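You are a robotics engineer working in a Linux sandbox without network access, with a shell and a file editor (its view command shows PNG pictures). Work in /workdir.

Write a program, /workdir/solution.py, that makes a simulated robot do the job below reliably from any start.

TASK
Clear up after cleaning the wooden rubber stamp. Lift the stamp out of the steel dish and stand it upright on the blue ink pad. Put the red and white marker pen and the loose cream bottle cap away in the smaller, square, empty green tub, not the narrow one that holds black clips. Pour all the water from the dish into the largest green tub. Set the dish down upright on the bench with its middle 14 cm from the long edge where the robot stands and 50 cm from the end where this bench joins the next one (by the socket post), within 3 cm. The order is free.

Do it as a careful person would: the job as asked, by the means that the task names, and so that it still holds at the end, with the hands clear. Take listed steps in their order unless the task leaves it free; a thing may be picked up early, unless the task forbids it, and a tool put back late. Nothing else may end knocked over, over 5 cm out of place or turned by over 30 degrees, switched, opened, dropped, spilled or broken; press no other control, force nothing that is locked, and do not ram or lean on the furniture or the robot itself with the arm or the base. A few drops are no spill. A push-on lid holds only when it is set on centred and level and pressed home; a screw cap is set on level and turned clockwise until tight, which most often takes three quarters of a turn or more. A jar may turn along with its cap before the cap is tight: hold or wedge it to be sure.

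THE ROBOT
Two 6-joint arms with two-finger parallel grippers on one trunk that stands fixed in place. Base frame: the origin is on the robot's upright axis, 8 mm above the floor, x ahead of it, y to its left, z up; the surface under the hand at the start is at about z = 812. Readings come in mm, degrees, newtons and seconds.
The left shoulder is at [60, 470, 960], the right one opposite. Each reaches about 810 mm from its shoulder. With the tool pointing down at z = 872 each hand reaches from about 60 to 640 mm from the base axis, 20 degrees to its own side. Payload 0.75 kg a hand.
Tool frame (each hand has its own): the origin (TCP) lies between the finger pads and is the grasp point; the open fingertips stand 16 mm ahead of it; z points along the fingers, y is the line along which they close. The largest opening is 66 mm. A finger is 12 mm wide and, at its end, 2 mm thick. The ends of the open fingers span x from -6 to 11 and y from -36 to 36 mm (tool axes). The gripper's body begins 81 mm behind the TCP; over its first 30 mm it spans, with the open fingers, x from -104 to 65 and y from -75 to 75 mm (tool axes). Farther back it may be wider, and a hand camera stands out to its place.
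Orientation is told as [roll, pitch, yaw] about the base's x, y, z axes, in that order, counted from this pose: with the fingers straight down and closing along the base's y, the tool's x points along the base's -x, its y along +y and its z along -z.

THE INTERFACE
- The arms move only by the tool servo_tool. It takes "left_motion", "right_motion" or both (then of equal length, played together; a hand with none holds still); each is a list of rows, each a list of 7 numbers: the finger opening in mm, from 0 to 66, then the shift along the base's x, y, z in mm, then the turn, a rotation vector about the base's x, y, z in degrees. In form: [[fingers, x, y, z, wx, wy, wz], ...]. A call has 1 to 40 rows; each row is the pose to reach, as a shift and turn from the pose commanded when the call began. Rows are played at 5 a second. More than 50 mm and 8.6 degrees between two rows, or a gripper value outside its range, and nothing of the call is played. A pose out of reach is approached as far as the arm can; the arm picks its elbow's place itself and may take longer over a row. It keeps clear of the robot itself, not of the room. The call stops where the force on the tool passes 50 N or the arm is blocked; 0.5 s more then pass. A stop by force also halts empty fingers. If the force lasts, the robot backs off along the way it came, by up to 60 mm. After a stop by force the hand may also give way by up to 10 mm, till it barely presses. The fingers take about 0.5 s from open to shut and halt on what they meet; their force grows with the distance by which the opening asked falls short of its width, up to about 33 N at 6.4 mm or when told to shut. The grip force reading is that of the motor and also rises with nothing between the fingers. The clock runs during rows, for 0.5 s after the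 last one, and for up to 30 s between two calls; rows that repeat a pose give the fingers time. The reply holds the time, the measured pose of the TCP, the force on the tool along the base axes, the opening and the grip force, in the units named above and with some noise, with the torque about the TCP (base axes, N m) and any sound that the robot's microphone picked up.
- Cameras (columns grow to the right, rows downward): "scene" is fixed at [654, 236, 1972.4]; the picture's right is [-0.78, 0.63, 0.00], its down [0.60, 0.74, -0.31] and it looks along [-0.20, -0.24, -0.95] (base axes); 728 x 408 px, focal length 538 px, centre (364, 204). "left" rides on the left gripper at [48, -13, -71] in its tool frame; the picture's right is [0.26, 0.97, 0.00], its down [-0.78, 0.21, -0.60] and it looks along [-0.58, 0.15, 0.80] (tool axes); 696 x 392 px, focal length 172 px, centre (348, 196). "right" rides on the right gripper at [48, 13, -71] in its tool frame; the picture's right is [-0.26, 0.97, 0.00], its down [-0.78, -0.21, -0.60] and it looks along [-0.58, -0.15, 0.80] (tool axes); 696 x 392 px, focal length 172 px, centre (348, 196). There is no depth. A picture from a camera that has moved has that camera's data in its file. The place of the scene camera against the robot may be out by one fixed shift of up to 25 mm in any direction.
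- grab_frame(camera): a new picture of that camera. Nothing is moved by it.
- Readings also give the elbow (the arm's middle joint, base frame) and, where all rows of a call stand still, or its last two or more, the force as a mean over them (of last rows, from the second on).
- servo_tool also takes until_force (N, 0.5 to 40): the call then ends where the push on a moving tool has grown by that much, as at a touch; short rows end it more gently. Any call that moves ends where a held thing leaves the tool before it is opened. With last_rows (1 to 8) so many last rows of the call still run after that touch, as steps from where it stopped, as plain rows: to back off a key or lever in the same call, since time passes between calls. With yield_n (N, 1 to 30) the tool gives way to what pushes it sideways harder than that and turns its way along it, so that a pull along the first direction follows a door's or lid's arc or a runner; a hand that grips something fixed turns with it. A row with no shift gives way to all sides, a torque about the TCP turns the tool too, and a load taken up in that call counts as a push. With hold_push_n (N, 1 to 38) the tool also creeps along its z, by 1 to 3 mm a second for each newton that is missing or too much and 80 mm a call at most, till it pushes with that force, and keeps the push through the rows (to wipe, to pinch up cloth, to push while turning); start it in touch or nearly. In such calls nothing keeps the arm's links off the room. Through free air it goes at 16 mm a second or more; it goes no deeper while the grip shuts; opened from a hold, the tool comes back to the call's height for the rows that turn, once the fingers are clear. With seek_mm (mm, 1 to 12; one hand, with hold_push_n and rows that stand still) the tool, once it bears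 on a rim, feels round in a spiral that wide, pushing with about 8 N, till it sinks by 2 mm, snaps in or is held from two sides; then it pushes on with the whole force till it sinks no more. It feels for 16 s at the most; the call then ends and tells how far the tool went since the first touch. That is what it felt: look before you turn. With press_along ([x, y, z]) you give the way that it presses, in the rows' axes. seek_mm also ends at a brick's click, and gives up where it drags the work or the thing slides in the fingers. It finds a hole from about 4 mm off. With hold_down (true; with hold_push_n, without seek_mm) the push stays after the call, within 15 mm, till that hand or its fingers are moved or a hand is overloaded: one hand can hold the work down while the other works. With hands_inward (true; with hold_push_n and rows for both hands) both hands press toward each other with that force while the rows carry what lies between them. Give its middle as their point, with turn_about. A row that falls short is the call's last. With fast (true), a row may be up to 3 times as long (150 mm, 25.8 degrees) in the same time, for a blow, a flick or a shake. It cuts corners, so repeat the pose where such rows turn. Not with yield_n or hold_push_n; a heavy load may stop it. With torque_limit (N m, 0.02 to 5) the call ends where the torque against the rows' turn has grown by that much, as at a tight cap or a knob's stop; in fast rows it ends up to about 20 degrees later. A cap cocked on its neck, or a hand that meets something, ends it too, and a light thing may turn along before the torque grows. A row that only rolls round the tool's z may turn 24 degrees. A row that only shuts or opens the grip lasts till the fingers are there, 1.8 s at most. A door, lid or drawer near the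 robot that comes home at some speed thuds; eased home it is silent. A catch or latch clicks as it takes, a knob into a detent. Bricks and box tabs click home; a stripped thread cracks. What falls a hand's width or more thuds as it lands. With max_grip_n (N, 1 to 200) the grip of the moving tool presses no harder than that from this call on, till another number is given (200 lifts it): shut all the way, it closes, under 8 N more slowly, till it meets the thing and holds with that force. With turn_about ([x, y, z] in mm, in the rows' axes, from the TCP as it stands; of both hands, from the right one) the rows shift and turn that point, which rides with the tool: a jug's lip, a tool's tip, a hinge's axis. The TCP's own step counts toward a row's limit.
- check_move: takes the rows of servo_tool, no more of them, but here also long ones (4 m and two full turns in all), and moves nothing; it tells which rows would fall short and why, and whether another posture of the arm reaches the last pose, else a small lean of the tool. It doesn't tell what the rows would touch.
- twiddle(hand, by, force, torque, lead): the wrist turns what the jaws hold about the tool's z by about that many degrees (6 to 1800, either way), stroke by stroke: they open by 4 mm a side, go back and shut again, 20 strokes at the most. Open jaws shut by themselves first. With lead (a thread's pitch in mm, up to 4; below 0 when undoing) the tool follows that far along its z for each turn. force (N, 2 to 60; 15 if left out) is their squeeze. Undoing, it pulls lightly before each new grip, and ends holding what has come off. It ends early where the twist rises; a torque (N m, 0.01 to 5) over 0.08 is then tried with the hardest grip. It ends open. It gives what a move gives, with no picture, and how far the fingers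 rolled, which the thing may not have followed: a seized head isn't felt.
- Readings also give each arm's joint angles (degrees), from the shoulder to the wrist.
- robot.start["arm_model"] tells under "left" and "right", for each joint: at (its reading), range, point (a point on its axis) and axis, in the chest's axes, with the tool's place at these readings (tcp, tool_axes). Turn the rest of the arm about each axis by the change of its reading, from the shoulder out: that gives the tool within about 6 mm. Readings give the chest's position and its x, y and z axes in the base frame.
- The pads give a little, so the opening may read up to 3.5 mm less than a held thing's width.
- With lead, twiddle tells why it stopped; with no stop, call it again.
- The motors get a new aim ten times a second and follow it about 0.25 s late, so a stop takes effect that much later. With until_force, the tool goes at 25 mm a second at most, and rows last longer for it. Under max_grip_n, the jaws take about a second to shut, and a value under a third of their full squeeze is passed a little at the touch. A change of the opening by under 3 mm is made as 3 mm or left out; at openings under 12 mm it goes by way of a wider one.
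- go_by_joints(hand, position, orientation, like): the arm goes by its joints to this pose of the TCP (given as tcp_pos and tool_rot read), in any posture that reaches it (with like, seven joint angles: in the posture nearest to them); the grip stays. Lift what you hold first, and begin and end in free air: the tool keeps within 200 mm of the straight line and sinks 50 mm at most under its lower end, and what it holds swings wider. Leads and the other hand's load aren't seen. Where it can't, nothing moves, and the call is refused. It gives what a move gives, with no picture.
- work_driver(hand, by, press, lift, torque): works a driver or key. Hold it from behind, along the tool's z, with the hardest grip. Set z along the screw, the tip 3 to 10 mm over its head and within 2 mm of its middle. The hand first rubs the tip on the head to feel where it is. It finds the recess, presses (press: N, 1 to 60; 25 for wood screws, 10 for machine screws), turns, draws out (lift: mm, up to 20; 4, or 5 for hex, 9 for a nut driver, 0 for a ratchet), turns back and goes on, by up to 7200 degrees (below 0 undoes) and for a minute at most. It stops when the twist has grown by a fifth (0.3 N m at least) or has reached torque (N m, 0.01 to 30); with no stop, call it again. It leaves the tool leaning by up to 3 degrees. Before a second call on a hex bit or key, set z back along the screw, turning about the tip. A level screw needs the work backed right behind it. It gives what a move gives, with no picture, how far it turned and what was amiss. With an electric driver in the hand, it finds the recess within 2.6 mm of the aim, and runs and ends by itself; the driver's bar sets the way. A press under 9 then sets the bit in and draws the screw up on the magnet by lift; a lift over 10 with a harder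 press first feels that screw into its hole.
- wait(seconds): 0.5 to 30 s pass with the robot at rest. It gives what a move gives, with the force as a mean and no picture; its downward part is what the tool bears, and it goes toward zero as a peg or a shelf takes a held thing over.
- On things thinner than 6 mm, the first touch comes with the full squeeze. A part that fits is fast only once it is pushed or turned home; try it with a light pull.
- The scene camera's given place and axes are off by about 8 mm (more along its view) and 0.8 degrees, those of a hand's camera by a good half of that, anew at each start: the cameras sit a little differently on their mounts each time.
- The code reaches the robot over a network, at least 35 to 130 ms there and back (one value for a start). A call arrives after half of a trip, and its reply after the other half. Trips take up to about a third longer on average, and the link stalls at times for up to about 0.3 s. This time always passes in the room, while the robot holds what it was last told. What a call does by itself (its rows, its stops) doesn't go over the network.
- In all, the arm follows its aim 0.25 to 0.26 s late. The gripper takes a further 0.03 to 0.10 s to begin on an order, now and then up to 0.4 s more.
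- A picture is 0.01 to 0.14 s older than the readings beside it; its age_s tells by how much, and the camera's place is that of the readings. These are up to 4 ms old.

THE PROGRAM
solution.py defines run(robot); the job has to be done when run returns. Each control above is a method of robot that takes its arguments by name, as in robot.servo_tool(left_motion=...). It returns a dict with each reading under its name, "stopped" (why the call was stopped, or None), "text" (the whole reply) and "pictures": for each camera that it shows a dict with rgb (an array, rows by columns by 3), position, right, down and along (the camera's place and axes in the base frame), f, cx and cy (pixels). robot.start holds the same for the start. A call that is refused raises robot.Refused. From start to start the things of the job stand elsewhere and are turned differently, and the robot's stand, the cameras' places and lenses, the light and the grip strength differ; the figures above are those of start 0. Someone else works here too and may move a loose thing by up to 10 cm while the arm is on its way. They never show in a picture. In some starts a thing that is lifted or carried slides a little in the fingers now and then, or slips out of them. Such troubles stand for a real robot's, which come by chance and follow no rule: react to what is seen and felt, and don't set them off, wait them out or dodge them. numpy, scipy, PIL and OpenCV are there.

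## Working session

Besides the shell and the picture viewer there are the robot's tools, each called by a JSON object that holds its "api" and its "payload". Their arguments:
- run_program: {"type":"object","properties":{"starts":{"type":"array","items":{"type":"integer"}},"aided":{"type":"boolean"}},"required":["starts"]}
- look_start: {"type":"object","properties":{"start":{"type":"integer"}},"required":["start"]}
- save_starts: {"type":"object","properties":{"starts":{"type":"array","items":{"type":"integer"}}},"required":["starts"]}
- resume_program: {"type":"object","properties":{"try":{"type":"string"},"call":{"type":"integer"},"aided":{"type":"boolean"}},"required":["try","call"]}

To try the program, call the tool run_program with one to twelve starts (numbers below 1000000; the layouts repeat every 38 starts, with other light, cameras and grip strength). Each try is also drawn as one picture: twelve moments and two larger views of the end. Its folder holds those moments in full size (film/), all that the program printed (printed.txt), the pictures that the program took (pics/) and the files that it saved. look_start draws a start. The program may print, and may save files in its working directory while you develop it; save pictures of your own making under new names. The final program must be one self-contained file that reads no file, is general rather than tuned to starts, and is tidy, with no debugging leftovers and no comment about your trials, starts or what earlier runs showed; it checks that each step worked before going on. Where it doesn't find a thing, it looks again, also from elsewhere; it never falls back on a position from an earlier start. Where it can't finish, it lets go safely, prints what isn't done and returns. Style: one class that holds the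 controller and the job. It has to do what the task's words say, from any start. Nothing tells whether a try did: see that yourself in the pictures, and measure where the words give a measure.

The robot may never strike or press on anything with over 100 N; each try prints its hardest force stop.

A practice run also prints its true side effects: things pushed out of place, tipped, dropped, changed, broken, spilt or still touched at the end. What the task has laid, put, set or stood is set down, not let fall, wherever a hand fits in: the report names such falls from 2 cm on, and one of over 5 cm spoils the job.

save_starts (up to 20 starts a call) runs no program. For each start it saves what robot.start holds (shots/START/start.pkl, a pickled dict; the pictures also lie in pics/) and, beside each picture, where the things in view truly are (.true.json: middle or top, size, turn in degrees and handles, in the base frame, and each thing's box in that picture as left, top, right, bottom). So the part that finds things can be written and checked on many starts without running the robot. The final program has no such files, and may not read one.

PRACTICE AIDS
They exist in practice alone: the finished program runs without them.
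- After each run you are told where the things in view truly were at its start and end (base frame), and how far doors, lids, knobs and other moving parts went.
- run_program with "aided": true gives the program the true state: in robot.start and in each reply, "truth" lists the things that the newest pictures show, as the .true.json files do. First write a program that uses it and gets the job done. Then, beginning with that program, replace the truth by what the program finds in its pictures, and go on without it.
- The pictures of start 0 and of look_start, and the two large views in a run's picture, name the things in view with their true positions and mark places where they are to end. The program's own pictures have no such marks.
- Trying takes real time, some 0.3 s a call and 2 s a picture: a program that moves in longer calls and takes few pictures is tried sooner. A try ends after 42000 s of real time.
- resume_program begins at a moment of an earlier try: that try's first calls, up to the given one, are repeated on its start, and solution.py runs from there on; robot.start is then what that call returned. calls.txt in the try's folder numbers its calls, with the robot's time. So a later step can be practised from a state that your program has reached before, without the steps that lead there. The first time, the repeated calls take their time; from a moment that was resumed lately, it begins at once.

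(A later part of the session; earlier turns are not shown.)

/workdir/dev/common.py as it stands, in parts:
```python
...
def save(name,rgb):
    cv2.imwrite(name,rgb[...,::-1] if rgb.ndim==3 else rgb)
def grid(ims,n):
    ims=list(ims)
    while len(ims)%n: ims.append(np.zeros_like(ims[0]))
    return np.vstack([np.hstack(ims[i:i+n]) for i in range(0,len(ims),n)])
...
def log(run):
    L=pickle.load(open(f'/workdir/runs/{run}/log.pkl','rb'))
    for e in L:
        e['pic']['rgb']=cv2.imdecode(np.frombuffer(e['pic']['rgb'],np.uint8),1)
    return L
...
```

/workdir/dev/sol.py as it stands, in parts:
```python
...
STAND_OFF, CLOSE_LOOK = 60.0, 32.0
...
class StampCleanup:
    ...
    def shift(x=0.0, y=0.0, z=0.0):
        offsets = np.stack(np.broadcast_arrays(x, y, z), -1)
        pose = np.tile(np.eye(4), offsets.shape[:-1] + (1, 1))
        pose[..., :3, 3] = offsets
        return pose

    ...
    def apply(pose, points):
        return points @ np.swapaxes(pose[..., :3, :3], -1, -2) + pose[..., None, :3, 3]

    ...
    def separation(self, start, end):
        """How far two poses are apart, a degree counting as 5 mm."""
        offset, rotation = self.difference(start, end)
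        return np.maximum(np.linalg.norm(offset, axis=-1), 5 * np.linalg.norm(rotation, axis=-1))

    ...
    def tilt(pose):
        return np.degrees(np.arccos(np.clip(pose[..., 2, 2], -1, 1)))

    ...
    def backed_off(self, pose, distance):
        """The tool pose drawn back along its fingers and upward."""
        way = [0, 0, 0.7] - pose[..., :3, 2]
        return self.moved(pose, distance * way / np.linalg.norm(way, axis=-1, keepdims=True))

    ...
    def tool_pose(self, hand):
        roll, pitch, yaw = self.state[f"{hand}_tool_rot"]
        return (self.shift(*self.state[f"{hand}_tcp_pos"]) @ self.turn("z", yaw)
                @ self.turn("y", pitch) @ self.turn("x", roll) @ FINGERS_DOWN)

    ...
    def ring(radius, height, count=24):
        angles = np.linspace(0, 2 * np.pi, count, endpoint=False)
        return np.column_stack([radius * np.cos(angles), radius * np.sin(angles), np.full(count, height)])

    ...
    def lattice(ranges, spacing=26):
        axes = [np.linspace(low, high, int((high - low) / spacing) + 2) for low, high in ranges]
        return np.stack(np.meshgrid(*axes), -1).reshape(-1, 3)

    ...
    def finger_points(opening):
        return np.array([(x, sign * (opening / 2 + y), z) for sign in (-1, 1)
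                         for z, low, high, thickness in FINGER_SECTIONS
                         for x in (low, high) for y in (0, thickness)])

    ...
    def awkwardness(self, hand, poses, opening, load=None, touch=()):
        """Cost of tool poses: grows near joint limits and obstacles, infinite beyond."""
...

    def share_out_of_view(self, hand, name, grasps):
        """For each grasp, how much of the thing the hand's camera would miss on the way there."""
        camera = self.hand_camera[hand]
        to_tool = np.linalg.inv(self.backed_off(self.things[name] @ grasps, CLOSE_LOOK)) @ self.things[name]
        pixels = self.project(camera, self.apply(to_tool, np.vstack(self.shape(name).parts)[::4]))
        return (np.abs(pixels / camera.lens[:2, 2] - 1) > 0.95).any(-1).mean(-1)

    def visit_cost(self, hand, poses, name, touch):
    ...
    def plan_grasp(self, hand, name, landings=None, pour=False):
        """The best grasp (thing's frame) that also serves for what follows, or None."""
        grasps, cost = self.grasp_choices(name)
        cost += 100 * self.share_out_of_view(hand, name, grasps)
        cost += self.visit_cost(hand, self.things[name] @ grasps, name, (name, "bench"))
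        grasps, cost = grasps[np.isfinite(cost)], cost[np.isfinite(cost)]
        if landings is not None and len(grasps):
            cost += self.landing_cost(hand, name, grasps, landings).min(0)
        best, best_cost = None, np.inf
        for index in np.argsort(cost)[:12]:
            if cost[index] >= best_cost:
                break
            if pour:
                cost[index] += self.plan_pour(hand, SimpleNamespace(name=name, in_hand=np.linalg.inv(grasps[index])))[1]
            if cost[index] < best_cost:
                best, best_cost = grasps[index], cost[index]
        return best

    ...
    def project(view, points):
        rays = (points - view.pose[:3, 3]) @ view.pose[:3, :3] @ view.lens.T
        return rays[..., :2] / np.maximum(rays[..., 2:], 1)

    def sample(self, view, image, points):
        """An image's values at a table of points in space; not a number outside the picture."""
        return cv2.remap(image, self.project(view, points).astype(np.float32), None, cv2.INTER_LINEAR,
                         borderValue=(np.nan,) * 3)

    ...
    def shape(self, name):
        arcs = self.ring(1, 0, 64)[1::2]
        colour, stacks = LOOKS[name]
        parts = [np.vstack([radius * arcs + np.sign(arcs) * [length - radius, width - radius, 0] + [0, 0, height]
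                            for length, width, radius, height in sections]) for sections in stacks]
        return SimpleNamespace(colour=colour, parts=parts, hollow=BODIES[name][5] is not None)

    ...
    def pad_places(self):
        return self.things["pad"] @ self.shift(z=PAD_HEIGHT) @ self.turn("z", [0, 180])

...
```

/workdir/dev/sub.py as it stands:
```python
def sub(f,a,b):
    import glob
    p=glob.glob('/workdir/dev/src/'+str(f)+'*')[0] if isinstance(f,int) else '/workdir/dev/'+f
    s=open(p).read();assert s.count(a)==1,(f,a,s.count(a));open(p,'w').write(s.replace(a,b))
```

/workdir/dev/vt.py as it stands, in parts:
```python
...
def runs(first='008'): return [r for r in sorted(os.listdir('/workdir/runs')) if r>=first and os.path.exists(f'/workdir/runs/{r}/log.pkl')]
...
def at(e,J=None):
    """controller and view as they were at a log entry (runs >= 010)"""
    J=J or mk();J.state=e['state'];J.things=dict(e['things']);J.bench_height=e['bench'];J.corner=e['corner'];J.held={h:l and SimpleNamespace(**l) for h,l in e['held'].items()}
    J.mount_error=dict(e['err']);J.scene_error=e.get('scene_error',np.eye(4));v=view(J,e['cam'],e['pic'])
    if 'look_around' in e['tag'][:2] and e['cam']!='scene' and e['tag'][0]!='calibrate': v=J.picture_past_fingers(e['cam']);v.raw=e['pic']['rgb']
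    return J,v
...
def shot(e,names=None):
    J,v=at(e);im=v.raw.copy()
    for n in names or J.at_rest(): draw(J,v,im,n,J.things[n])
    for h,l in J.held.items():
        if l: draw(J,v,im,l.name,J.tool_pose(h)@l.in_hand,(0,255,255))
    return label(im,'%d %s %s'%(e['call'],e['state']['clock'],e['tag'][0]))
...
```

```bash
cd /workdir/dev/src; cat 4vision.py
```

```text
    # -------------------------------------------------------------- vision

    def picture(self, camera):
        """A new picture as colour maps, scaled so that a clear edge is a step of 1 or more."""
        data = self.robot.grab_frame(camera=camera)["pictures"][camera]
        pose = np.eye(4)
        pose[:3] = np.column_stack([data[key] for key in ("right", "down", "along", "position")])
        lens = np.array([[data["f"], 0, data["cx"] - 0.5], [0, data["f"], data["cy"] - 0.5], [0, 0, 1]])
        rgb = np.asarray(data["rgb"], np.float32) + 1
        cast = np.median((rgb / rgb.mean(2, keepdims=True))[::4, ::4], axis=(0, 1))
        red, green, blue = cv2.split(rgb / cast)
        colours = {
            "pale": np.minimum(np.minimum(red, green), blue) / 30,
            "red or white": np.maximum(red, 2 * (red - green)).clip(0, 190) / 40,
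            "red": (red - 2 * green + blue) / 45,
            "wood": np.minimum(red - green, green - blue).clip(0) / 12,
            "blue": (blue - np.maximum(red, green)).clip(0) / 25,
            "green": np.minimum(green, 7 * (0.92 * green - np.maximum(red, blue))).clip(0) / 22,
        }
        pose = self.scene_error @ pose if camera == "scene" else pose @ self.mount_error[camera]
        return SimpleNamespace(camera=camera, pose=pose, lens=lens, rgb=rgb, colours=colours)

    def picture_past_fingers(self, hand):
        """A picture from a hand with its open fingers blanked out."""
        view = self.picture(hand)
        fingers = np.zeros(view.rgb.shape[:2], np.uint8)
        for points in np.split(self.apply(self.tool_pose(hand), self.finger_points(WIDE_OPEN)), 2):
            cv2.fillConvexPoly(fingers, cv2.convexHull(self.project(view, points).astype(np.int32)), 1)
        view.rgb[ndimage.maximum_filter(fingers, 35) > 0] = np.nan
        return view

    @staticmethod
    def project(view, points):
        rays = (points - view.pose[:3, 3]) @ view.pose[:3, :3] @ view.lens.T
        return rays[..., :2] / np.maximum(rays[..., 2:], 1)

    def sample(self, view, image, points):
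        """An image's values at a table of points in space; not a number outside the picture."""
        return cv2.remap(image, self.project(view, points).astype(np.float32), None, cv2.INTER_LINEAR,
                         borderValue=(np.nan,) * 3)

    @staticmethod
    def pixel_size(view, pose):
        return max((pose[:3, 3] - view.pose[:3, 3]) @ view.pose[:3, 2], 60) / view.lens[0, 0]

    def shape(self, name):
        arcs = self.ring(1, 0, 64)[1::2]
        colour, stacks = LOOKS[name]
        parts = [np.vstack([radius * arcs + np.sign(arcs) * [length - radius, width - radius, 0] + [0, 0, height]
                            for length, width, radius, height in sections]) for sections in stacks]
        return SimpleNamespace(colour=colour, parts=parts, hollow=BODIES[name][5] is not None)

    def middle(self, name, pose):
        """The middle of what the cameras see of a thing."""
        return np.mean([self.apply(pose, part).mean(0) for part in self.shape(name).parts], 0)

    def outline(self, view, shape, pose, count):
        """Points spread along a shape's silhouette, and their outward directions.

        The further parts of a hollow shape show only through the first, its mouth.
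        """
        hulls = []
        for part in shape.parts:
            corners = self.apply(pose, part)
            order = cv2.convexHull(self.project(view, corners).astype(np.float32), returnPoints=False)
            hulls.append(corners[order[:, 0]])
        starts = np.vstack(hulls)
        sides = np.vstack([np.roll(hull, -1, 0) for hull in hulls]) - starts
        along = np.r_[0, np.cumsum(np.linalg.norm(sides, axis=1))]
        places = np.interp((np.arange(count) + 0.5) / count * along[-1], along, np.arange(len(along)))
        index = np.minimum(places.astype(int), len(sides) - 1)
        points = starts[index] + (places - index)[:, None] * sides[index]
        rays = points - view.pose[:3, 3]
        outward = np.cross(sides[index], rays)
        outward /= np.linalg.norm(outward, axis=1, keepdims=True) + 1e-9
        mouth = index < len(hulls[0])
        shown = mouth | (not shape.hollow) | (rays @ outward[mouth].T < -2).all(1)
        return points[shown], outward[shown]

    def fit(self, view, shape, pose, spread, reach=6.0, axes=np.eye(3)):
        """Move a silhouette onto the picture's edges. Gives the pose and the share of it on an edge."""
        image, pixel = view.colours[shape.colour], self.pixel_size(view, pose)
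        noise = 0.4 + 0.45 * pixel
        stiffness = 1 / np.square(SPREADS[spread] * np.repeat([1, np.pi / 180], 3))
        total = np.zeros(6)
        for shrink in (1, 0.7, 0.45, 0.25, 0.1, 0):
            points, outward = self.outline(view, shape, pose, 96)
            window = shrink * reach + 3 * noise
            offsets = np.arange(-window - 2 * pixel, window + 2 * pixel, pixel / 4)
            profiles = self.sample(view, image, points[:, None] + offsets[:, None] * outward[:, None])
            drop = -12 * np.nan_to_num(ndimage.gaussian_filter1d(profiles, 2.5, order=1))
            peaks = (drop == ndimage.maximum_filter1d(drop, 5)) & (drop > 0.45) & (np.abs(offsets) < window)
            misses = offsets[(peaks * (3 + np.minimum(drop, 1.5) - np.abs(offsets) / window)).argmax(1)]
            middle = points.mean(0)
            slopes = np.hstack([outward @ axes, np.cross(points - middle, outward) @ axes])
            step = np.zeros(6)
            for scale in (window, window / 2, window / 3, window / 3):
                weights = peaks.any(1) / (1 + ((misses - slopes @ step) / scale) ** 2) ** 2 / (1.5 * noise) ** 2
                step = np.linalg.solve(slopes.T * weights @ slopes + np.diag(stiffness),
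                                       slopes.T * weights @ misses - stiffness * total)
            total += step
            pose = self.nudged(pose, axes @ step[:3], axes @ np.degrees(step[3:]), middle)
        return pose, np.mean(peaks.any(1) * np.exp(-((misses - slopes @ step) / (2 * noise)) ** 2))

    def nudged(self, pose, offset, rotation, pivot):
        change = self.shift(*(pivot + offset))
        change[:3, :3] = Rotation.from_rotvec(rotation, degrees=True).as_matrix()
        return change @ self.moved(pose, -pivot)

    def scan(self, view, name, guess, extent):
        """Try a thing's silhouette at every place and turn within extent (x, y) of a guess.

        Gives the best few poses, each with how well it stands out from its surroundings.
        """
        shape, pixel, pitch = self.shape(name), self.pixel_size(view, guess), 4
        brush = cv2.getStructuringElement(cv2.MORPH_ELLIPSE, (2 * round(2.5 / pixel) + 1,) * 2)
        image = cv2.dilate(view.colours[shape.colour], brush)
        rows, columns = np.indices(image.shape)
        climb = view.pose[2, :3] @ np.linalg.inv(view.lens)
        image[climb[0] * columns + climb[1] * rows + climb[2] > -0.05] = np.nan
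        size = tuple(2 * int(reach / pitch) + 1 for reach in extent)
        first = -pitch * np.array([size[0] // 2, size[1] // 2, 0])

        def level_grid(point):
            grid = np.column_stack([(pitch, 0, 0), (0, pitch, 0), point + first - view.pose[:3, 3]])
            return cv2.warpPerspective(image, view.lens @ view.pose[:3, :3].T @ grid, size, borderValue=np.nan,
                                       flags=cv2.WARP_INVERSE_MAP | cv2.INTER_NEAREST)

        length, width, radius = BODIES[name][:3]
        upright = self.tilt(guess) < 20
        yaws = np.arange(-90, 90 if upright else 270, np.degrees(8 / np.hypot(length, width)))
        yaws = [0] if upright and radius == length else yaws
        poses = self.shift(*guess[:3, 3]) @ self.turn("z", yaws) @ self.moved(guess, -guess[:3, 3])
        scores = np.zeros((len(poses), size[1], size[0]), np.float32)
        for pose, score in zip(poses, scores):
            points, directions = self.outline(view, shape, pose, 40)
            for point, outward in zip(points, directions):
                contrast = level_grid(point - 2 * outward) - level_grid(point + (5 + pixel) * outward)
                score += cv2.patchNaNs(contrast, 0).clip(-0.5, 1) / len(points)
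        best = scores.max(0)
        peaks = np.argwhere((best == ndimage.maximum_filter(best, 7)) & (best > 0.2))
        peaks = sorted(map(tuple, peaks), key=best.__getitem__, reverse=True)[:6]
        return [(self.moved(poses[scores[:, y, x].argmax()], first + [pitch * x, pitch * y, 0]), best[y, x])
                for y, x in peaks]

    def plausible(self, view, name, pose):
        """Whether a match is seen from above and clear of the tubs, a pen has a red end and a cap is bright."""
        middle = self.shift(*self.middle(name, pose))
        if view.pose[2, 3] - middle[2, 3] < 0.4 * self.ground_distance(view.pose, middle):
            return False
        for tub in {"square tub", "large tub"} & set(self.things) - {name}:
            if self.ground_distance(middle, self.things[tub]) < BODIES[tub][1] + 0.6 * BODIES[name][1]:
                return False
        if name == "pen":
            ends = self.apply(pose, np.array([[(x, 0, 9) for x in (-62, -45, 45, 62)]]))
            return (self.sample(view, view.colours["red"], ends) > 1).any()
        if name == "cap":
            return (self.sample(view, view.colours["pale"], self.apply(middle, self.ring(8, 8)[None])) > 5).mean() > 0.7
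        return True

    def find(self, view, name, guesses, extent, spread, least):
        """The pose of the best match near one or more guesses, or None if none has the least quality."""
        best = None
        for guess in np.reshape(guesses, (-1, 4, 4)):
            for start, contrast in self.scan(view, name, guess, np.broadcast_to(extent, 2)):
                pose, support = self.fit(view, self.shape(name), start, spread)
                if (support + contrast) / 2 > least and self.plausible(view, name, pose):
                    best, least = pose, (support + contrast) / 2
        self.quality = least
        return best

    def confirm(self, view, name, starts, spread, least, axes=np.eye(3)):
        """The best fit of a partly hidden thing from some starts, of which the first is the likeliest, or None."""
        poses, supports = zip(*(self.fit(view, self.shape(name), start, spread, 10, axes) for start in starts))
        best = np.argmax(supports + 0.1 * np.eye(len(starts))[0])
        self.quality = supports[best]
        return poses[best] if supports[best] > least else None

    def calibrate(self, hand):
        """Find where the camera sits on the hand, from the open fingertips against the bright room."""
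        view, tool = self.picture(hand), self.tool_pose(hand)
        view.colours["dark"] = -cv2.morphologyEx(view.rgb.mean(2), cv2.MORPH_CLOSE, np.ones((5, 5))).clip(70, 150) / 40
        shape = SimpleNamespace(colour="dark", parts=[FINGERTIP, FINGERTIP * [1, -1, 1]], hollow=False)
        fingers, support = self.fit(view, shape, tool, "mount", 12)
        if support > 0.4:
            self.mount_error[hand] = self.mount_error[hand] @ np.linalg.inv(view.pose) @ tool @ np.linalg.inv(fingers) @ view.pose
        self.hand_camera[hand] = SimpleNamespace(pose=np.linalg.inv(fingers) @ view.pose, lens=view.lens)
        return support

    def sightings(self, view, names):
        """The middles of those things that a view from afar shows clearly."""
        poses = {name: self.find(view, name, self.things[name], 85, "far", 0.68) for name in names}
        return {name: self.middle(name, pose) for name, pose in poses.items() if pose is not None}

    def register(self, views):
        """Place the cameras, the bench top and the things so that all views agree; give the views placed.

        The scene camera knows well where it points and a hand's camera where it is;
        the things that they see in common carry each one's knowledge to the other.
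        Once the bench's corner is measured, the scene camera and the bench top stay as they are.
        """
        names = self.at_rest()
        sightings = [self.sightings(view, names) for view in views]
        views = [view for view, seen in zip(views, sightings) if len(seen) > 1]
        sightings = [seen for seen in sightings if len(seen) > 1]
        if len(views) < 2:
            raise RuntimeError("the cameras see too little in common")
        which_view = [index for index, seen in enumerate(sightings) for _ in seen]
        which_thing = [names.index(name) for seen in sightings for name in seen]
        eyes = np.array([view.pose[:3, 3] for view in views])[which_view]
        focal = np.array([view.lens[0, :1] for view in views])[which_view]
        rays = np.array([point for seen in sightings for point in seen.values()]) - eyes
        middles = np.array([self.middle(name, self.things[name]) for name in names])
        freedom = 1 if self.corner is None else 0.01
        doubt = np.repeat([freedom * np.array([15, 0.6]) if view.camera == "scene" else (6, 3) for view in views], 3)

        def unpack(values):
            offsets = np.column_stack([values[doubt.size:-1].reshape(-1, 2), np.full(len(names), values[-1])])
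            return values[:doubt.size].reshape(-1, 2, 3), offsets

        def misfit(values, pixels):
            errors, offsets = unpack(values)
            pairs = np.array([Rotation.from_rotvec(errors[which_view, 1], degrees=True).apply(rays),
                              (middles + offsets)[which_thing] - eyes - errors[which_view, 0]])
            ranges = np.linalg.norm(pairs, axis=2, keepdims=True)
            misses = np.hstack([np.subtract(*pairs / ranges) * focal / pixels, np.log(ranges[0] / ranges[1]) / 0.025])
            misses /= (1 + (misses ** 2).sum(1, keepdims=True) / 9) ** 0.4
            return np.r_[values[:doubt.size] / doubt, values[-1] / (10 * freedom), offsets.ravel() / 200, misses.ravel()]

        values = np.zeros(doubt.size + 2 * len(names) + 1)
        for pixels in (3, 0.6):
            values = least_squares(misfit, values, args=(pixels,), x_scale="jac").x
        errors, offsets = unpack(values)
        for view, error in zip(views, errors):
            change = self.nudged(np.eye(4), *error, view.pose[:3, 3])
            view.pose = change @ view.pose
            if view.camera == "scene":
                self.scene_error = change @ self.scene_error
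        self.bench_height += offsets[0, 2]
        self.things.update({name: self.moved(self.things[name], offset) for name, offset in zip(names, offsets)})
        return views

    def stances(self, name):
        return [np.eye(4)] + [self.shift(z=z) @ self.turn(axis, angle) for z, axis, angle in FALLEN.get(name, [])]

    def grounded(self, view, name, pose):
        """A seen pose moved along the line of sight until it rests on what is under it."""
        stance = max(self.stances(name), key=lambda stance: stance[2, :3] @ pose[2, :3])
        resting = self.turn("z", self.yaw(pose @ np.linalg.inv(stance))) @ stance
        seen, middle = self.middle(name, pose), self.middle(name, resting)
        floor, eye = self.bench_height, view.pose[:3, 3]
        for base, height in (("dish", DISH_FLOOR), ("pad", PAD_HEIGHT)):
            if base != name and base in self.things and self.ground_distance(pose, self.things[base]) < 45:
                floor += height
        return self.moved(resting, eye + (seen - eye) * (floor + middle[2] - eye[2]) / (seen - eye)[2] - middle)

    def discover(self, views, name):
        """Search the whole work area for a thing, in one view after another."""
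        for stance in self.stances(name):
            guess = self.shift(*WORK_MIDDLE, self.bench_height) @ stance
            for view in views:
                pose = self.find(view, name, guess, WORK_EXTENT, "far", SURE[name])
                if pose is not None:
                    self.things[name] = self.grounded(view, name, pose)
                    return True
        return False

    def bench_strip(self, view, frame, xs, ys):
        """Log colours of the bench top on a grid in a frame; a row for each x."""
        points = np.stack(np.meshgrid(xs, ys, 0.0, indexing="ij"), -1)[:, :, 0]
        return np.log(self.sample(view, view.rgb, self.apply(frame, points)) + 10)

    def find_edge(self, views):
        """A frame on the bench's front edge: the long, straight step with the plain top behind it."""
        xs, ys = np.arange(TRUNK_FRONT + 30, 520, 2), np.arange(-600, 701, 20)
        frames = self.shift(z=self.bench_height) @ self.turn("z", np.arange(-16, 16.1, 0.4))
        scores = np.zeros((len(frames), len(xs) - 39))
        for frame, score in zip(frames, scores):
            for view in views:
                strip = self.bench_strip(view, frame, xs, ys)
                steps = np.nan_to_num(np.abs(strip[:-4] - strip[4:]).max(2) / 0.3 - 0.4).clip(0, 1)
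                grey = np.nan_to_num(strip.mean(2))
                lighter = (grey[4:] - np.median(grey[-40:], axis=0)) / 0.25 - 1
                behind = ndimage.maximum_filter1d(np.maximum(steps, lighter.clip(0, 1)), 29, axis=0)[21:-14]
                score += (steps[:-35] * (1 - behind)).mean(1)
        scores = ndimage.gaussian_filter(scores, 1.5)
        row, column = np.unravel_index(scores.argmax(), scores.shape)
        self.dbg_edge = scores
        return frames[row] @ self.shift(x=xs[column + 2]) if scores.max() > 0.2 else None

    def find_seam(self, views, edge):
        """The frame where the thin dark gap between the benches meets the front edge, or None."""
        xs, ys = np.arange(10, 280, 3), np.arange(250, 950, 1)
        votes = np.zeros(len(ys) - 12)
        for view in views:
            strips = np.array([self.bench_strip(view, edge @ self.turn("z", yaw), xs, ys) for yaw in (-1, -0.5, 0, 0.5, 1)])
            strips = ndimage.gaussian_filter(strips.mean(3), (0, 2, 1))
            depth = np.minimum(strips[..., :-12], strips[..., 12:]) - strips[..., 6:-6]
            alike = np.abs(strips[..., :-12] - strips[..., 12:]) < 0.3
            share = np.where(alike, np.nan_to_num(depth / 0.03), 0).clip(0, 1).mean(1).max(0)
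            votes += np.maximum(share - 0.35, 0)
        votes = ndimage.gaussian_filter1d(votes, 5)
        self.dbg_seam = votes
        return edge @ self.shift(y=ys[votes.argmax() + 6]) if votes.max() > 0.12 else None
```

```bash
cd /workdir/dev; cat aided.py final.py build.py sub.py vt.py show.py t23.py; cat world.py; cat ../runs/012_start88/notes.txt | tail -60
```

```text
import pickle, traceback, sys as _sys
np.set_printoptions(suppress=True,linewidth=200)
class Spy:
    def __init__(s,robot):
        s.r=robot;s.start=robot.start;s.Refused=robot.Refused;s.T={};s.J=None;s.log=[];s.notes=[];s.n=0;s.see(robot.start,'start')
    def note(s,*a,loud=False):
        t=' '.join(map(str,(s.J.state['clock'],'#%d'%s.n)+a));s.notes.append(t)
        if loud: print(t)
    def see(s,r,k):
        for t in r.get('truth') or []:
            n=t['name']+('_top' if 'top' in t else '');o=s.T.get(n);s.T[n]=t
            c=lambda t:np.array(t.get('centre',t.get('top')))
            if o and n in NAMES.values() and np.linalg.norm(c(o)-c(t))>6 and not any(l and NAMES[l.name]==n for l in s.J.held.values()):
                s.note('MOVED',n,c(o),'->',c(t),t.get('tilt'),loud=abs(c(o)[2]-c(t)[2])<5 and np.linalg.norm(c(o)-c(t))>15)
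        if r.get('stopped') or r.get('heard'): s.note(k,'STOP',r.get('stopped'),'heard',r.get('heard'),loud=bool(r.get('stopped')))
    def __getattr__(s,k):
        def f(**a):
            r=getattr(s.r,k)(**a);s.n+=1;s.see(r,k)
            if k=='grab_frame':
                p=dict(r['pictures'][a['camera']]);p['rgb']=cv2.imencode('.png',p['rgb'])[1].tobytes();J=s.J
                fr=_sys._getframe(2);tag=[]
                while fr and len(tag)<4:
                    if fr.f_code.co_name not in tag: tag.append(fr.f_code.co_name)
                    fr=fr.f_back
                s.log.append(dict(cam=a['camera'],pic=p,tag=tag,call=s.n,T=dict(s.T),state={k:v for k,v in J.state.items() if k not in('pictures','truth','text')},held={h:l and dict(vars(l)) for h,l in J.held.items()},things=dict(J.things),err=dict(J.mount_error),scene_error=J.scene_error,bench=J.bench_height,corner=J.corner))
            return r
        return f
class Logged(StampCleanup):
    def off(s,n,P):
        t=s.robot.T.get(NAMES[n])
        if t is None: return ''
        c=t.get('centre',t.get('top'));return '%s tilt %s/%.0f'%(((P@s.shift(z=14 if 'top' in t else BODIES[n][3]/2))[:3,3]-c).round().astype(int),t.get('tilt'),s.tilt(P))
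    def calibrate(s,h):
        q=super().calibrate(h);s.robot.note('calib',h,q,s.mount_error[h][:3,3].round(1));return q
    def map_bench(s):
        super().map_bench();T=s.robot.T;o='';d=s.dbg_edge.max(0);k=d.argmax();e=s.dbg_seam;j=e.argmax()
        if T:
            b=T['black packing bench_top'];s.true_goal=s.shift(*b['top'])@s.turn('z',b['yaw']-90)@s.shift(-380,500)
            c=np.array(b['top']);v=np.array(s.robot.log[0]['T'].get('bottle cap',T['bottle cap'])['centre'])-c
            s.true_goal=s.shift(*c)@s.turn('z',np.degrees(np.arctan2(v[1],v[0])-np.arctan2(500,-400)))@s.shift(-380,500);o=(s.dish_goal()-s.true_goal)[:3,3].round()
        s.robot.note('goal',s.dish_goal()[:3,3].round(),o,'edge %.2f/%.2f seam %.2f/%.2f'%(d[k],d[abs(np.arange(len(d))-k)>10].max(),e[j],e[abs(np.arange(len(e))-j)>20].max()),loud=True)
        s.robot.note(*[n[:3]+s.off(n,p).split('tilt')[0] for n,p in s.things.items()])
    def survey(s):
        r=super().survey()
        for n in r.moved: s.robot.note('survey moved',n,s.things[n][:3,3].round(),s.off(n,s.things[n]),loud=True)
        return r
    def look_around(s):
        s.robot.note('look_around',loud=s.searches>0);return super().look_around()
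    def look(s,h,n,g):
        p=super().look(h,n,g);s.robot.note('look',n,'%.2f'%s.quality,*((np.round(s.difference(g,p)).astype(int).ravel(),s.off(n,p)) if p is not None else ('ELSEWHERE',s.off(n,s.things[n]))),loud=p is None);return p
    def look_at_load(s,h):
        l=s.held[h];a=l.in_hand;v=super().look_at_load(h)
        s.robot.note('load',l.name,'%.2f'%s.quality,s.state[h+'_opening'],np.round(s.difference(np.eye(4),l.in_hand@np.linalg.inv(a))).astype(int).ravel(),s.off(l.name,s.tool_pose(h)@l.in_hand));return v
    def sight_pad(s,h,l):
        r=super().sight_pad(h,l);s.robot.note('landing pad','%.2f'%s.quality,np.round(s.difference(l,r)).astype(int).ravel());return r
    def sight_bench(s,h,l):
        r=super().sight_bench(h,l);s.robot.note('landing','%.2f'%s.quality,np.round(s.difference(l,r)).astype(int).ravel());return r
    def follow(s,h,p,v,contact=False):
        super().follow(h,p,v,contact)
        if contact: s.robot.note('contact',s.difference(p[-1],s.tool_pose(h))[0].round(1))
    def set_fingers(s,h,o,**k):
        r=super().set_fingers(h,o,**k);s.robot.note('fingers',o,s.state[h+'_opening']);return r
    def attempt(s,c,a):
        s.robot.note('==',c);return super().attempt(c,a)
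    def recover(s,keep):
        k=keep
        s.robot.note('recover',k,_sys.exc_info()[1],[s.state[h+'_opening'] for h in SIDE],loud=_sys.exc_info()[1] is not None);return super().recover(k)
def run(robot):
    spy=Spy(robot);J=spy.J=Logged(spy)
    try:
        J.work();T=spy.T
        if T:
            P=lambda n:true_pose(J,T,n);r=lambda a,b:(np.linalg.inv(P(a))@P(b))[:3,3].round().astype(int)
            spy.note('dish',(P('dish')-J.true_goal)[:3,3].round(),'stamp',r('pad','stamp'),T['rubber stamp']['tilt'],'pen',r('square tub','pen'),'cap',r('square tub','cap'),len(spy.log),'pics',loud=True)
    except Exception: traceback.print_exc()
    pickle.dump(spy.log,open('log.pkl','wb'));open('notes.txt','w').write('\n'.join(spy.notes)+'\n')
def run(robot):
    StampCleanup(robot).work()
import glob,sys
src=''.join(open(f).read() for f in sorted(glob.glob('/workdir/dev/src/*.py')))
open('/workdir/dev/sol.py','w').write(src)
if len(sys.argv)>1:
    open('/workdir/solution.py','w').write(src+''.join('\n\n'+open('/workdir/dev/'+a).read() for a in sys.argv[1:] if a!='final'))
def sub(f,a,b):
    import glob
    p=glob.glob('/workdir/dev/src/'+str(f)+'*')[0] if isinstance(f,int) else '/workdir/dev/'+f
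    s=open(p).read();assert s.count(a)==1,(f,a,s.count(a));open(p,'w').write(s.replace(a,b))
from common import *
from sol import *
import time,os,sys
exec(open('/workdir/dev/world.py').read())
np.set_printoptions(linewidth=220,suppress=True)
class Fake:
    def __init__(s,start): s.start=start;s.pic=None
    def grab_frame(s,camera): return dict(pictures={camera:s.pic})
def mk(s=0):
    J=StampCleanup(Fake(load(s)))
    for h in SIDE: v=view(J,h,J.state['pictures'][h]);J.hand_camera[h]=SimpleNamespace(pose=np.linalg.inv(J.tool_pose(h))@v.pose,lens=v.lens)
    return J
def view(J,cam,pic):
    J.robot.pic=pic;v=J.picture(cam);v.raw=pic['rgb'];return v
def draw(J,v,im,n,P,col=(255,0,255),k=1,o=(0,0)):
    p,_=J.outline(v,J.shape(n),P,60)
    for u in J.project(v,p): cv2.circle(im,tuple(np.clip(((u+.5-o)*k-.5),-9999,9999).round().astype(int)),0 if k<2 else 1,col,-1)
def crop(J,v,n,P,W=230,t='',more=()):
    p=J.project(v,J.apply(P,np.vstack(J.shape(n).parts))).clip(-60,[760,450]);c=(p.min(0)+p.max(0))/2;r=max((p.max(0)-p.min(0)).max()*.6,18);k=W/(2*r);o=c+.5-r
    im=cv2.warpAffine(v.raw,np.array([[k,0,(.5-o[0])*k-.5],[0,k,(.5-o[1])*k-.5]]),(W,W),flags=cv2.INTER_CUBIC)
    p,_=J.outline(v,J.shape(n),P,60)
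    for u in J.project(v,p): cv2.circle(im,tuple(np.clip((u+.5-o)*k-.5,-9999,9999).round().astype(int)),1,(255,0,255),-1)
    return label(im,t)
def runs(first='008'): return [r for r in sorted(os.listdir('/workdir/runs')) if r>=first and os.path.exists(f'/workdir/runs/{r}/log.pkl')]
def replay(r):
    """controller with calibrated hand cameras, and the log"""
    L=log(r);J=mk()
    for e in L:
        if e['tag']=='fingers': J.state=e['state'];J.robot.pic=e['pic'];J.mount_error[e['cam']]=np.eye(4);e['support']=J.calibrate(e['cam'])
    return J,L
def tune(n,make,x,data,spread):
    x=np.array(x,float);J=mk()
    def sc(x):
        LOOKS[n]=(LOOKS[n][0],make(*x));P=J.shape(n);return np.mean([J.fit(v,P,p,spread,3)[1] for v,p in data])
    b=b0=sc(x)
    for st in(2,1,.5,.25):
        for i in range(len(x)):
            for d in(st,-st):
                for _ in range(4):
                    y=x.copy();y[i]+=d;c=sc(y)
                    if c<=b: break
                    x,b=y,c
    sc(x);print(n,len(data),x,round(b0,3),round(b,3))
def mapped(r,verbose=False):
    J,L=replay(r);E=[L[0]]+[e for e in L if e['tag']=='overview']+[e for e in L if e['tag']=='start'];V=[view(J,e['cam'],e['pic']) for e in E]
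    T=dict(E[-3]['T']);T.update(L[0]['T'])
    for n in SURE:
        ok=J.discover(V,n)
        if verbose: print(n[:3],'%.2f'%J.quality if ok else '--',end=' ')
    J.register(V);return J,L,V,T
def at(e,J=None):
    """controller and view as they were at a log entry (runs >= 010)"""
    J=J or mk();J.state=e['state'];J.things=dict(e['things']);J.bench_height=e['bench'];J.corner=e['corner'];J.held={h:l and SimpleNamespace(**l) for h,l in e['held'].items()}
    J.mount_error=dict(e['err']);J.scene_error=e.get('scene_error',np.eye(4));v=view(J,e['cam'],e['pic'])
    if 'look_around' in e['tag'][:2] and e['cam']!='scene' and e['tag'][0]!='calibrate': v=J.picture_past_fingers(e['cam']);v.raw=e['pic']['rgb']
    return J,v
def entry(L,call): return min(L,key=lambda e:abs(e['call']-call))
def shot(e,names=None):
    J,v=at(e);im=v.raw.copy()
    for n in names or J.at_rest(): draw(J,v,im,n,J.things[n])
    for h,l in J.held.items():
        if l: draw(J,v,im,l.name,J.tool_pose(h)@l.in_hand,(0,255,255))
    return label(im,'%d %s %s'%(e['call'],e['state']['clock'],e['tag'][0]))
def first_views(r):
    L=log(r);E=[e for e in L if e['tag'][0] in('look_around','picture_past_fingers')];k=[e['cam'] for e in E].index('scene');E=[E[k]]+E[:k]
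    V=[at(e)[1] for e in E];J=at(E[0])[0];return J,L,V,E[0]['T']
from vt import *
ims=[]
for a in sys.argv[1:]:
    if 'start' in a: L=log(a)
    else: ims.append(cv2.resize(shot(entry(L,int(a))),(696,392)))
save('../tmp/a.png',grid(ims,2))
from vt import *
ims=[]
for r in runs('010'):
    E=[e for e in log(r) if 'sight_landing' in e['tag'] and e['cam']=='right' and e['held']['right']['name']=='stamp']
    ims.append(cv2.resize(shot(E[0],['pad']),(464,261),interpolation=cv2.INTER_AREA))
save('../tmp/a.png',grid(ims,3))
NAMES={'cap':'bottle cap','pen':'marker pen','stamp':'rubber stamp','pad':'ink pad_top','dish':'cleaner dish','square tub':'square green parts tub','large tub':'large green parts tub','narrow tub':'narrow green parts tub'}
def true_pose(J,T,n):
    t=T.get(NAMES[n])
    if t is None: return None
    if 'top' in t: p=np.array(t['top'])-[0,0,14]
    else: p=np.array(t['centre'])-[0,0,t['size'][2]/2]
    return J.shift(*p)@J.turn('z',t['yaw'])@{'narrow tub':J.turn('z',90)}.get(n,np.eye(4))
194.1 #152 look stamp 0.67 [ 5  0  0 -2 -2  1] [-5  5  1] tilt 0/3
198.7 #153 == pour the water into the large tub
198.7 #154 recover True the stamp is still in the dish [65.9, 49.6]
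198.7 #154 == set the dish down at its place
198.7 #154 recover True the dish is not empty yet [65.9, 49.6]
198.7 #154 recover False None [65.9, 49.6]
198.7 #161 == stand the stamp on the ink pad
209.2 #170 look stamp 0.91 [ 5  1  1 -2 -1  1] [-4  6  1] tilt 0/2
211.2 #172 look stamp 0.91 [-1 -1  0  0  0  0] [-5  5  1] tilt 0/3
213.3 #173 contact [ 2.6 -0.5  1.5]
214.9 #174 fingers 0 27.6
217.1 #176 load stamp 0.73 27.6 [ 3 -1 -3  1 -3  0] [-8  6  0] tilt 1/5
226.0 #183 load stamp 0.67 27.6 [ 1  1 -3  0 -3 -1] [-11   9  -1] tilt 3/4
226.0 #184 recover True the pad is not under the stamp [65.9, 27.6]
239.8 #193 load stamp 0.68 27.4 [0 1 0 0 0 0] [-9  9 -1] tilt 6/1
239.8 #194 recover False the pad is not under the stamp [65.9, 27.4]
244.6 #195 == pour the water into the large tub
244.6 #195 recover True the stamp is still in the dish [65.9, 27.4]
245.8 #196 recover False the stamp is still in the dish [65.9, 27.4]
247.1 #197 == set the dish down at its place
247.1 #197 recover True the dish is not empty yet [65.9, 27.4]
248.3 #198 recover False the dish is not empty yet [65.9, 27.4]
249.5 #199 recover False None [65.9, 27.4]
250.7 #205 == stand the stamp on the ink pad
260.7 #212 load stamp 0.68 27.4 [0 0 1 0 0 0] [-10   9   0] tilt 6/1
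260.7 #213 recover True the pad is not under the stamp [65.9, 27.4]
275.4 #223 load stamp 0.67 27.4 [ 0  0 -1  0 -1  0] [-10   9   0] tilt 5/1
275.4 #224 recover False the pad is not under the stamp [65.9, 27.4]
280.2 #225 == pour the water into the large tub
280.2 #225 recover True the stamp is still in the dish [65.9, 27.4]
281.4 #226 recover False the stamp is still in the dish [65.9, 27.4]
282.6 #227 == set the dish down at its place
282.6 #227 recover True the dish is not empty yet [65.9, 27.4]
283.9 #228 recover False the dish is not empty yet [65.9, 27.4]
285.1 #229 recover False None [65.9, 27.4]
286.3 #235 == stand the stamp on the ink pad
298.8 #244 load stamp 0.68 27.4 [0 0 0 0 0 0] [-10   8   0] tilt 6/0
298.8 #245 recover True the pad is not under the stamp [65.9, 27.4]
313.9 #255 load stamp 0.69 27.4 [0 0 0 0 0 0] [-9  8  0] tilt 6/1
313.9 #256 recover False the pad is not under the stamp [65.9, 27.4]
318.7 #257 == pour the water into the large tub
318.7 #257 recover True the stamp is still in the dish [65.9, 27.4]
319.9 #258 recover False the stamp is still in the dish [65.9, 27.4]
321.3 #259 == set the dish down at its place
321.3 #259 recover True the dish is not empty yet [65.9, 27.4]
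322.6 #260 recover False the dish is not empty yet [65.9, 27.4]
323.8 #261 recover False None [65.9, 27.4]
325.2 #267 == stand the stamp on the ink pad
337.6 #276 load stamp 0.71 27.4 [0 0 0 0 0 0] [-9 10  0] tilt 6/1
337.6 #277 recover True the pad is not under the stamp [65.9, 27.4]
352.6 #287 load stamp 0.70 27.4 [0 0 0 0 0 0] [-10   9   0] tilt 6/1
352.6 #288 recover False the pad is not under the stamp [65.9, 27.4]
357.4 #289 == pour the water into the large tub
357.4 #289 recover True the stamp is still in the dish [65.9, 27.4]
358.6 #290 recover False the stamp is still in the dish [65.9, 27.4]
359.8 #291 == set the dish down at its place
359.8 #291 recover True the dish is not empty yet [65.9, 27.4]
361.1 #292 recover False the dish is not empty yet [65.9, 27.4]
362.3 #293 recover False None [65.9, 27.4]
363.7 #297 dish [125. -73.   0.] stamp [326 107  71] 0 pen [-4  8  5] cap [-12 -25   4] 150 pics
```

```bash
cd /workdir/dev; cat > t23.py <<'E'
from vt import *
ims=[]
for r in sys.argv[1:]:
    E=[e for e in log(r) if e['tag'][0]=='sight_pad']
    for e in E[:3]:
        ims.append(cv2.resize(shot(e,['pad']),(696,392),interpolation=cv2.INTER_AREA))
save('../tmp/a.png',grid(ims,2))
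E
python3 build.py; python3 t23.py 012_start88 012_start56
```

```text
(no output)
```

View /workdir/tmp/a.png

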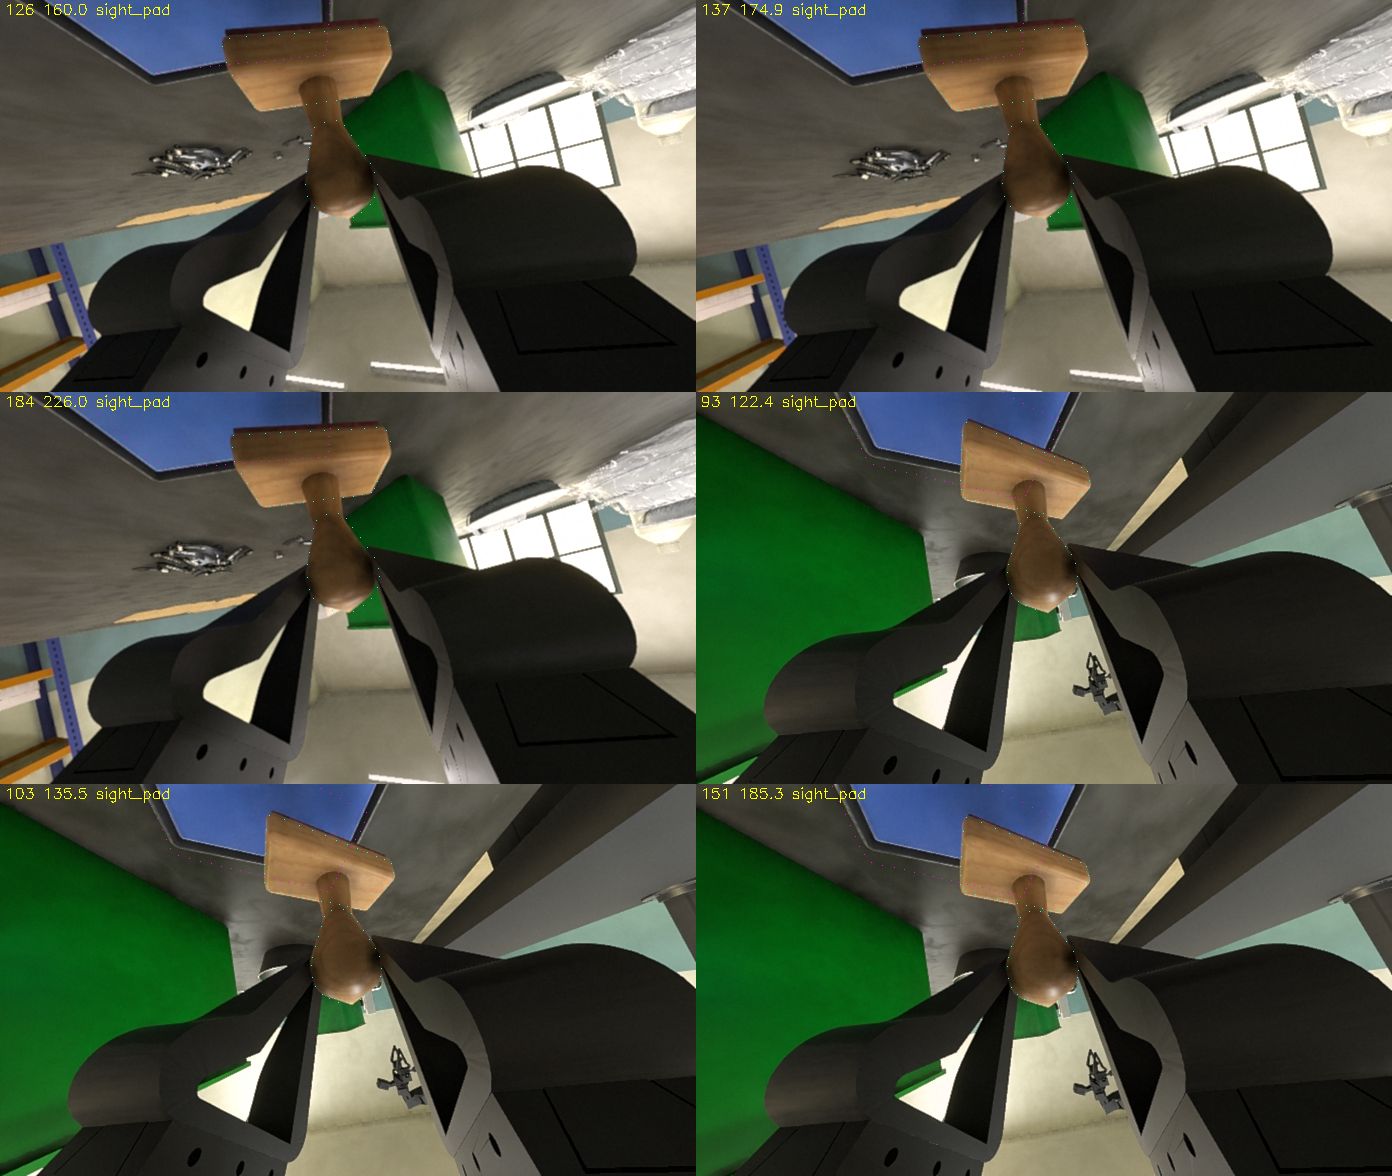

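```bash
cd /workdir/dev; cat > t33.py <<'E'
from vt import *
def hidden(self, hand, name, tools):
    camera, load = self.hand_camera[hand], self.held[hand]
    size = (2 * camera.lens[:2, 2]).astype(int)
    blind = np.zeros(size[::-1], np.float32)
    parts=[self.apply(load.in_hand, part) for part in self.shape(load.name).parts]+np.split(self.finger_points(self.state[hand+'_opening']),2)
    for part in parts:
        cv2.fillConvexPoly(blind, cv2.convexHull(self.project(camera, part).astype(np.int32)), 1)
    blind=ndimage.uniform_filter(blind,31,mode='constant',cval=1)
    P=self.lattice([(-50,50),(-31,31),(14,14)],13);P=P[(abs(P[:,0])>49)|(abs(P[:,1])>30)]
    points = self.apply(np.linalg.inv(tools) @ self.things[name], P)
    return np.nan_to_num(self.sample(camera, blind, points), nan=1).mean(-1)
for r in runs('010'):
    E=[e for e in log(r) if e['tag'][0] in('sight_pad','sight_landing') and e['cam']=='right' and e['held']['right']['name']=='stamp']
    if not E: continue
    J,v=at(E[0]);h='right';J.hand_camera[h]=SimpleNamespace(pose=np.linalg.inv(J.tool_pose(h))@v.pose,lens=v.lens);l=J.held[h]
    pl=J.pad_places();cur=J.tool_pose(h)@l.in_hand;landing=pl[J.separation(pl,cur).argmin()]
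    out=[]
    for rad in (35,55,75,95):
      for z in (26,):
        off=J.ring(rad,z,24);tools=J.shift(*off.T)@landing@np.linalg.inv(l.in_hand)
        hd=hidden(J,h,'pad',tools);c=J.awkwardness(h,tools,27,l);k=(hd*100+c).argmin()
        out.append('%d/%d: %.2f c%.0f'%(rad,z,hd[k],c[k]))
    print(r,'tilt %.0f'%(180-J.tilt(J.tool_pose(h))),'now %.2f'%hidden(J,h,'pad',J.tool_pose(h)[None])[0],*out,sep=' | ')
E
python3 t33.py
```

```text
012_start53 | tilt 30 | now 0.24 | 35/26: 0.25 c0 | 55/26: 0.20 c0 | 75/26: 0.14 c0 | 95/26: 0.01 c0
012_start54 | tilt 36 | now 0.43 | 35/26: 0.30 c0 | 55/26: 0.28 c0 | 75/26: 0.17 c0 | 95/26: 0.06 c0
012_start55 | tilt 43 | now 0.60 | 35/26: 0.31 c0 | 55/26: 0.31 c0 | 75/26: 0.24 c0 | 95/26: 0.18 c0
012_start56 | tilt 41 | now 0.59 | 35/26: 0.34 c0 | 55/26: 0.33 c3 | 75/26: 0.22 c0 | 95/26: 0.13 c0
012_start65 | tilt 24 | now 0.29 | 35/26: 0.28 c0 | 55/26: 0.16 c0 | 75/26: 0.04 c0 | 95/26: 0.01 c0
012_start88 | tilt 57 | now 0.74 | 35/26: 0.68 c0 | 55/26: 0.34 c0 | 75/26: 0.28 c0 | 95/26: 0.27 c0
```

```bash
cd /workdir/dev; cat > /tmp/e.py <<'E'
from sub import sub
sub(3,'''    def share_out_of_view(self, hand, name, grasps):
        """For each grasp, how much of the thing the hand's camera would miss on the way there."""
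        camera = self.hand_camera[hand]
        to_tool = np.linalg.inv(self.backed_off(self.things[name] @ grasps, CLOSE_LOOK)) @ self.things[name]
        pixels = self.project(camera, self.apply(to_tool, np.vstack(self.shape(name).parts)[::4]))
        return (np.abs(pixels / camera.lens[:2, 2] - 1) > 0.95).any(-1).mean(-1)
''','''    def share_hidden(self, hand, name, tools):
        """For each tool pose, how much of a thing is outside the hand camera's picture or behind the load."""
        camera, load = self.hand_camera[hand], self.held[hand]
        blind = self.mask(camera, [self.apply(load.in_hand, part) for part in self.shape(load.name).parts] if load else [])
        corners = np.vstack(self.shape(name).parts)[::8]
        points = np.vstack(np.linspace(corners, np.roll(corners, 1, 0), 4, endpoint=False))
        return np.nan_to_num(self.sample(camera, blind, self.apply(np.linalg.inv(tools) @ self.things[name], points)),
                             nan=1).mean(1)
''')
sub(3,"cost += 100 * self.share_out_of_view(hand, name, grasps)","cost += 100 * self.share_hidden(hand, name, self.backed_off(self.things[name] @ grasps, CLOSE_LOOK))")
E
grep -n "share_out_of_view" -r *.py src; python3 - <<'E'
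import numpy as np
a=np.linspace(0,2*np.pi,64,endpoint=False)[1::2];print(np.degrees(a[::8]),np.degrees(a[::4]))
E
```

```text
plantest.py:14:    return f"t{180-J.tilt(P):.0f}{'c' if P[2,0]<=0.01 else 'B'} m{J.joint_margin(J.joints_of_pose(h,P)):.0f} c{J.clearance(h,P[None],GRIPS[n].opening,touch=(n,'bench'))[0]:.0f} v{100*J.share_out_of_view(h,n,(np.linalg.inv(J.things[n])@P)[None])[0]:.0f}"
sol.py:479:    def share_out_of_view(self, hand, name, grasps):
sol.py:509:        cost += 100 * self.share_out_of_view(hand, name, grasps)
src/3plan.py:26:    def share_out_of_view(self, hand, name, grasps):
src/3plan.py:56:        cost += 100 * self.share_out_of_view(hand, name, grasps)
[  5.625  95.625 185.625 275.625] [  5.625  50.625  95.625 140.625 185.625 230.625 275.625 320.625]
```

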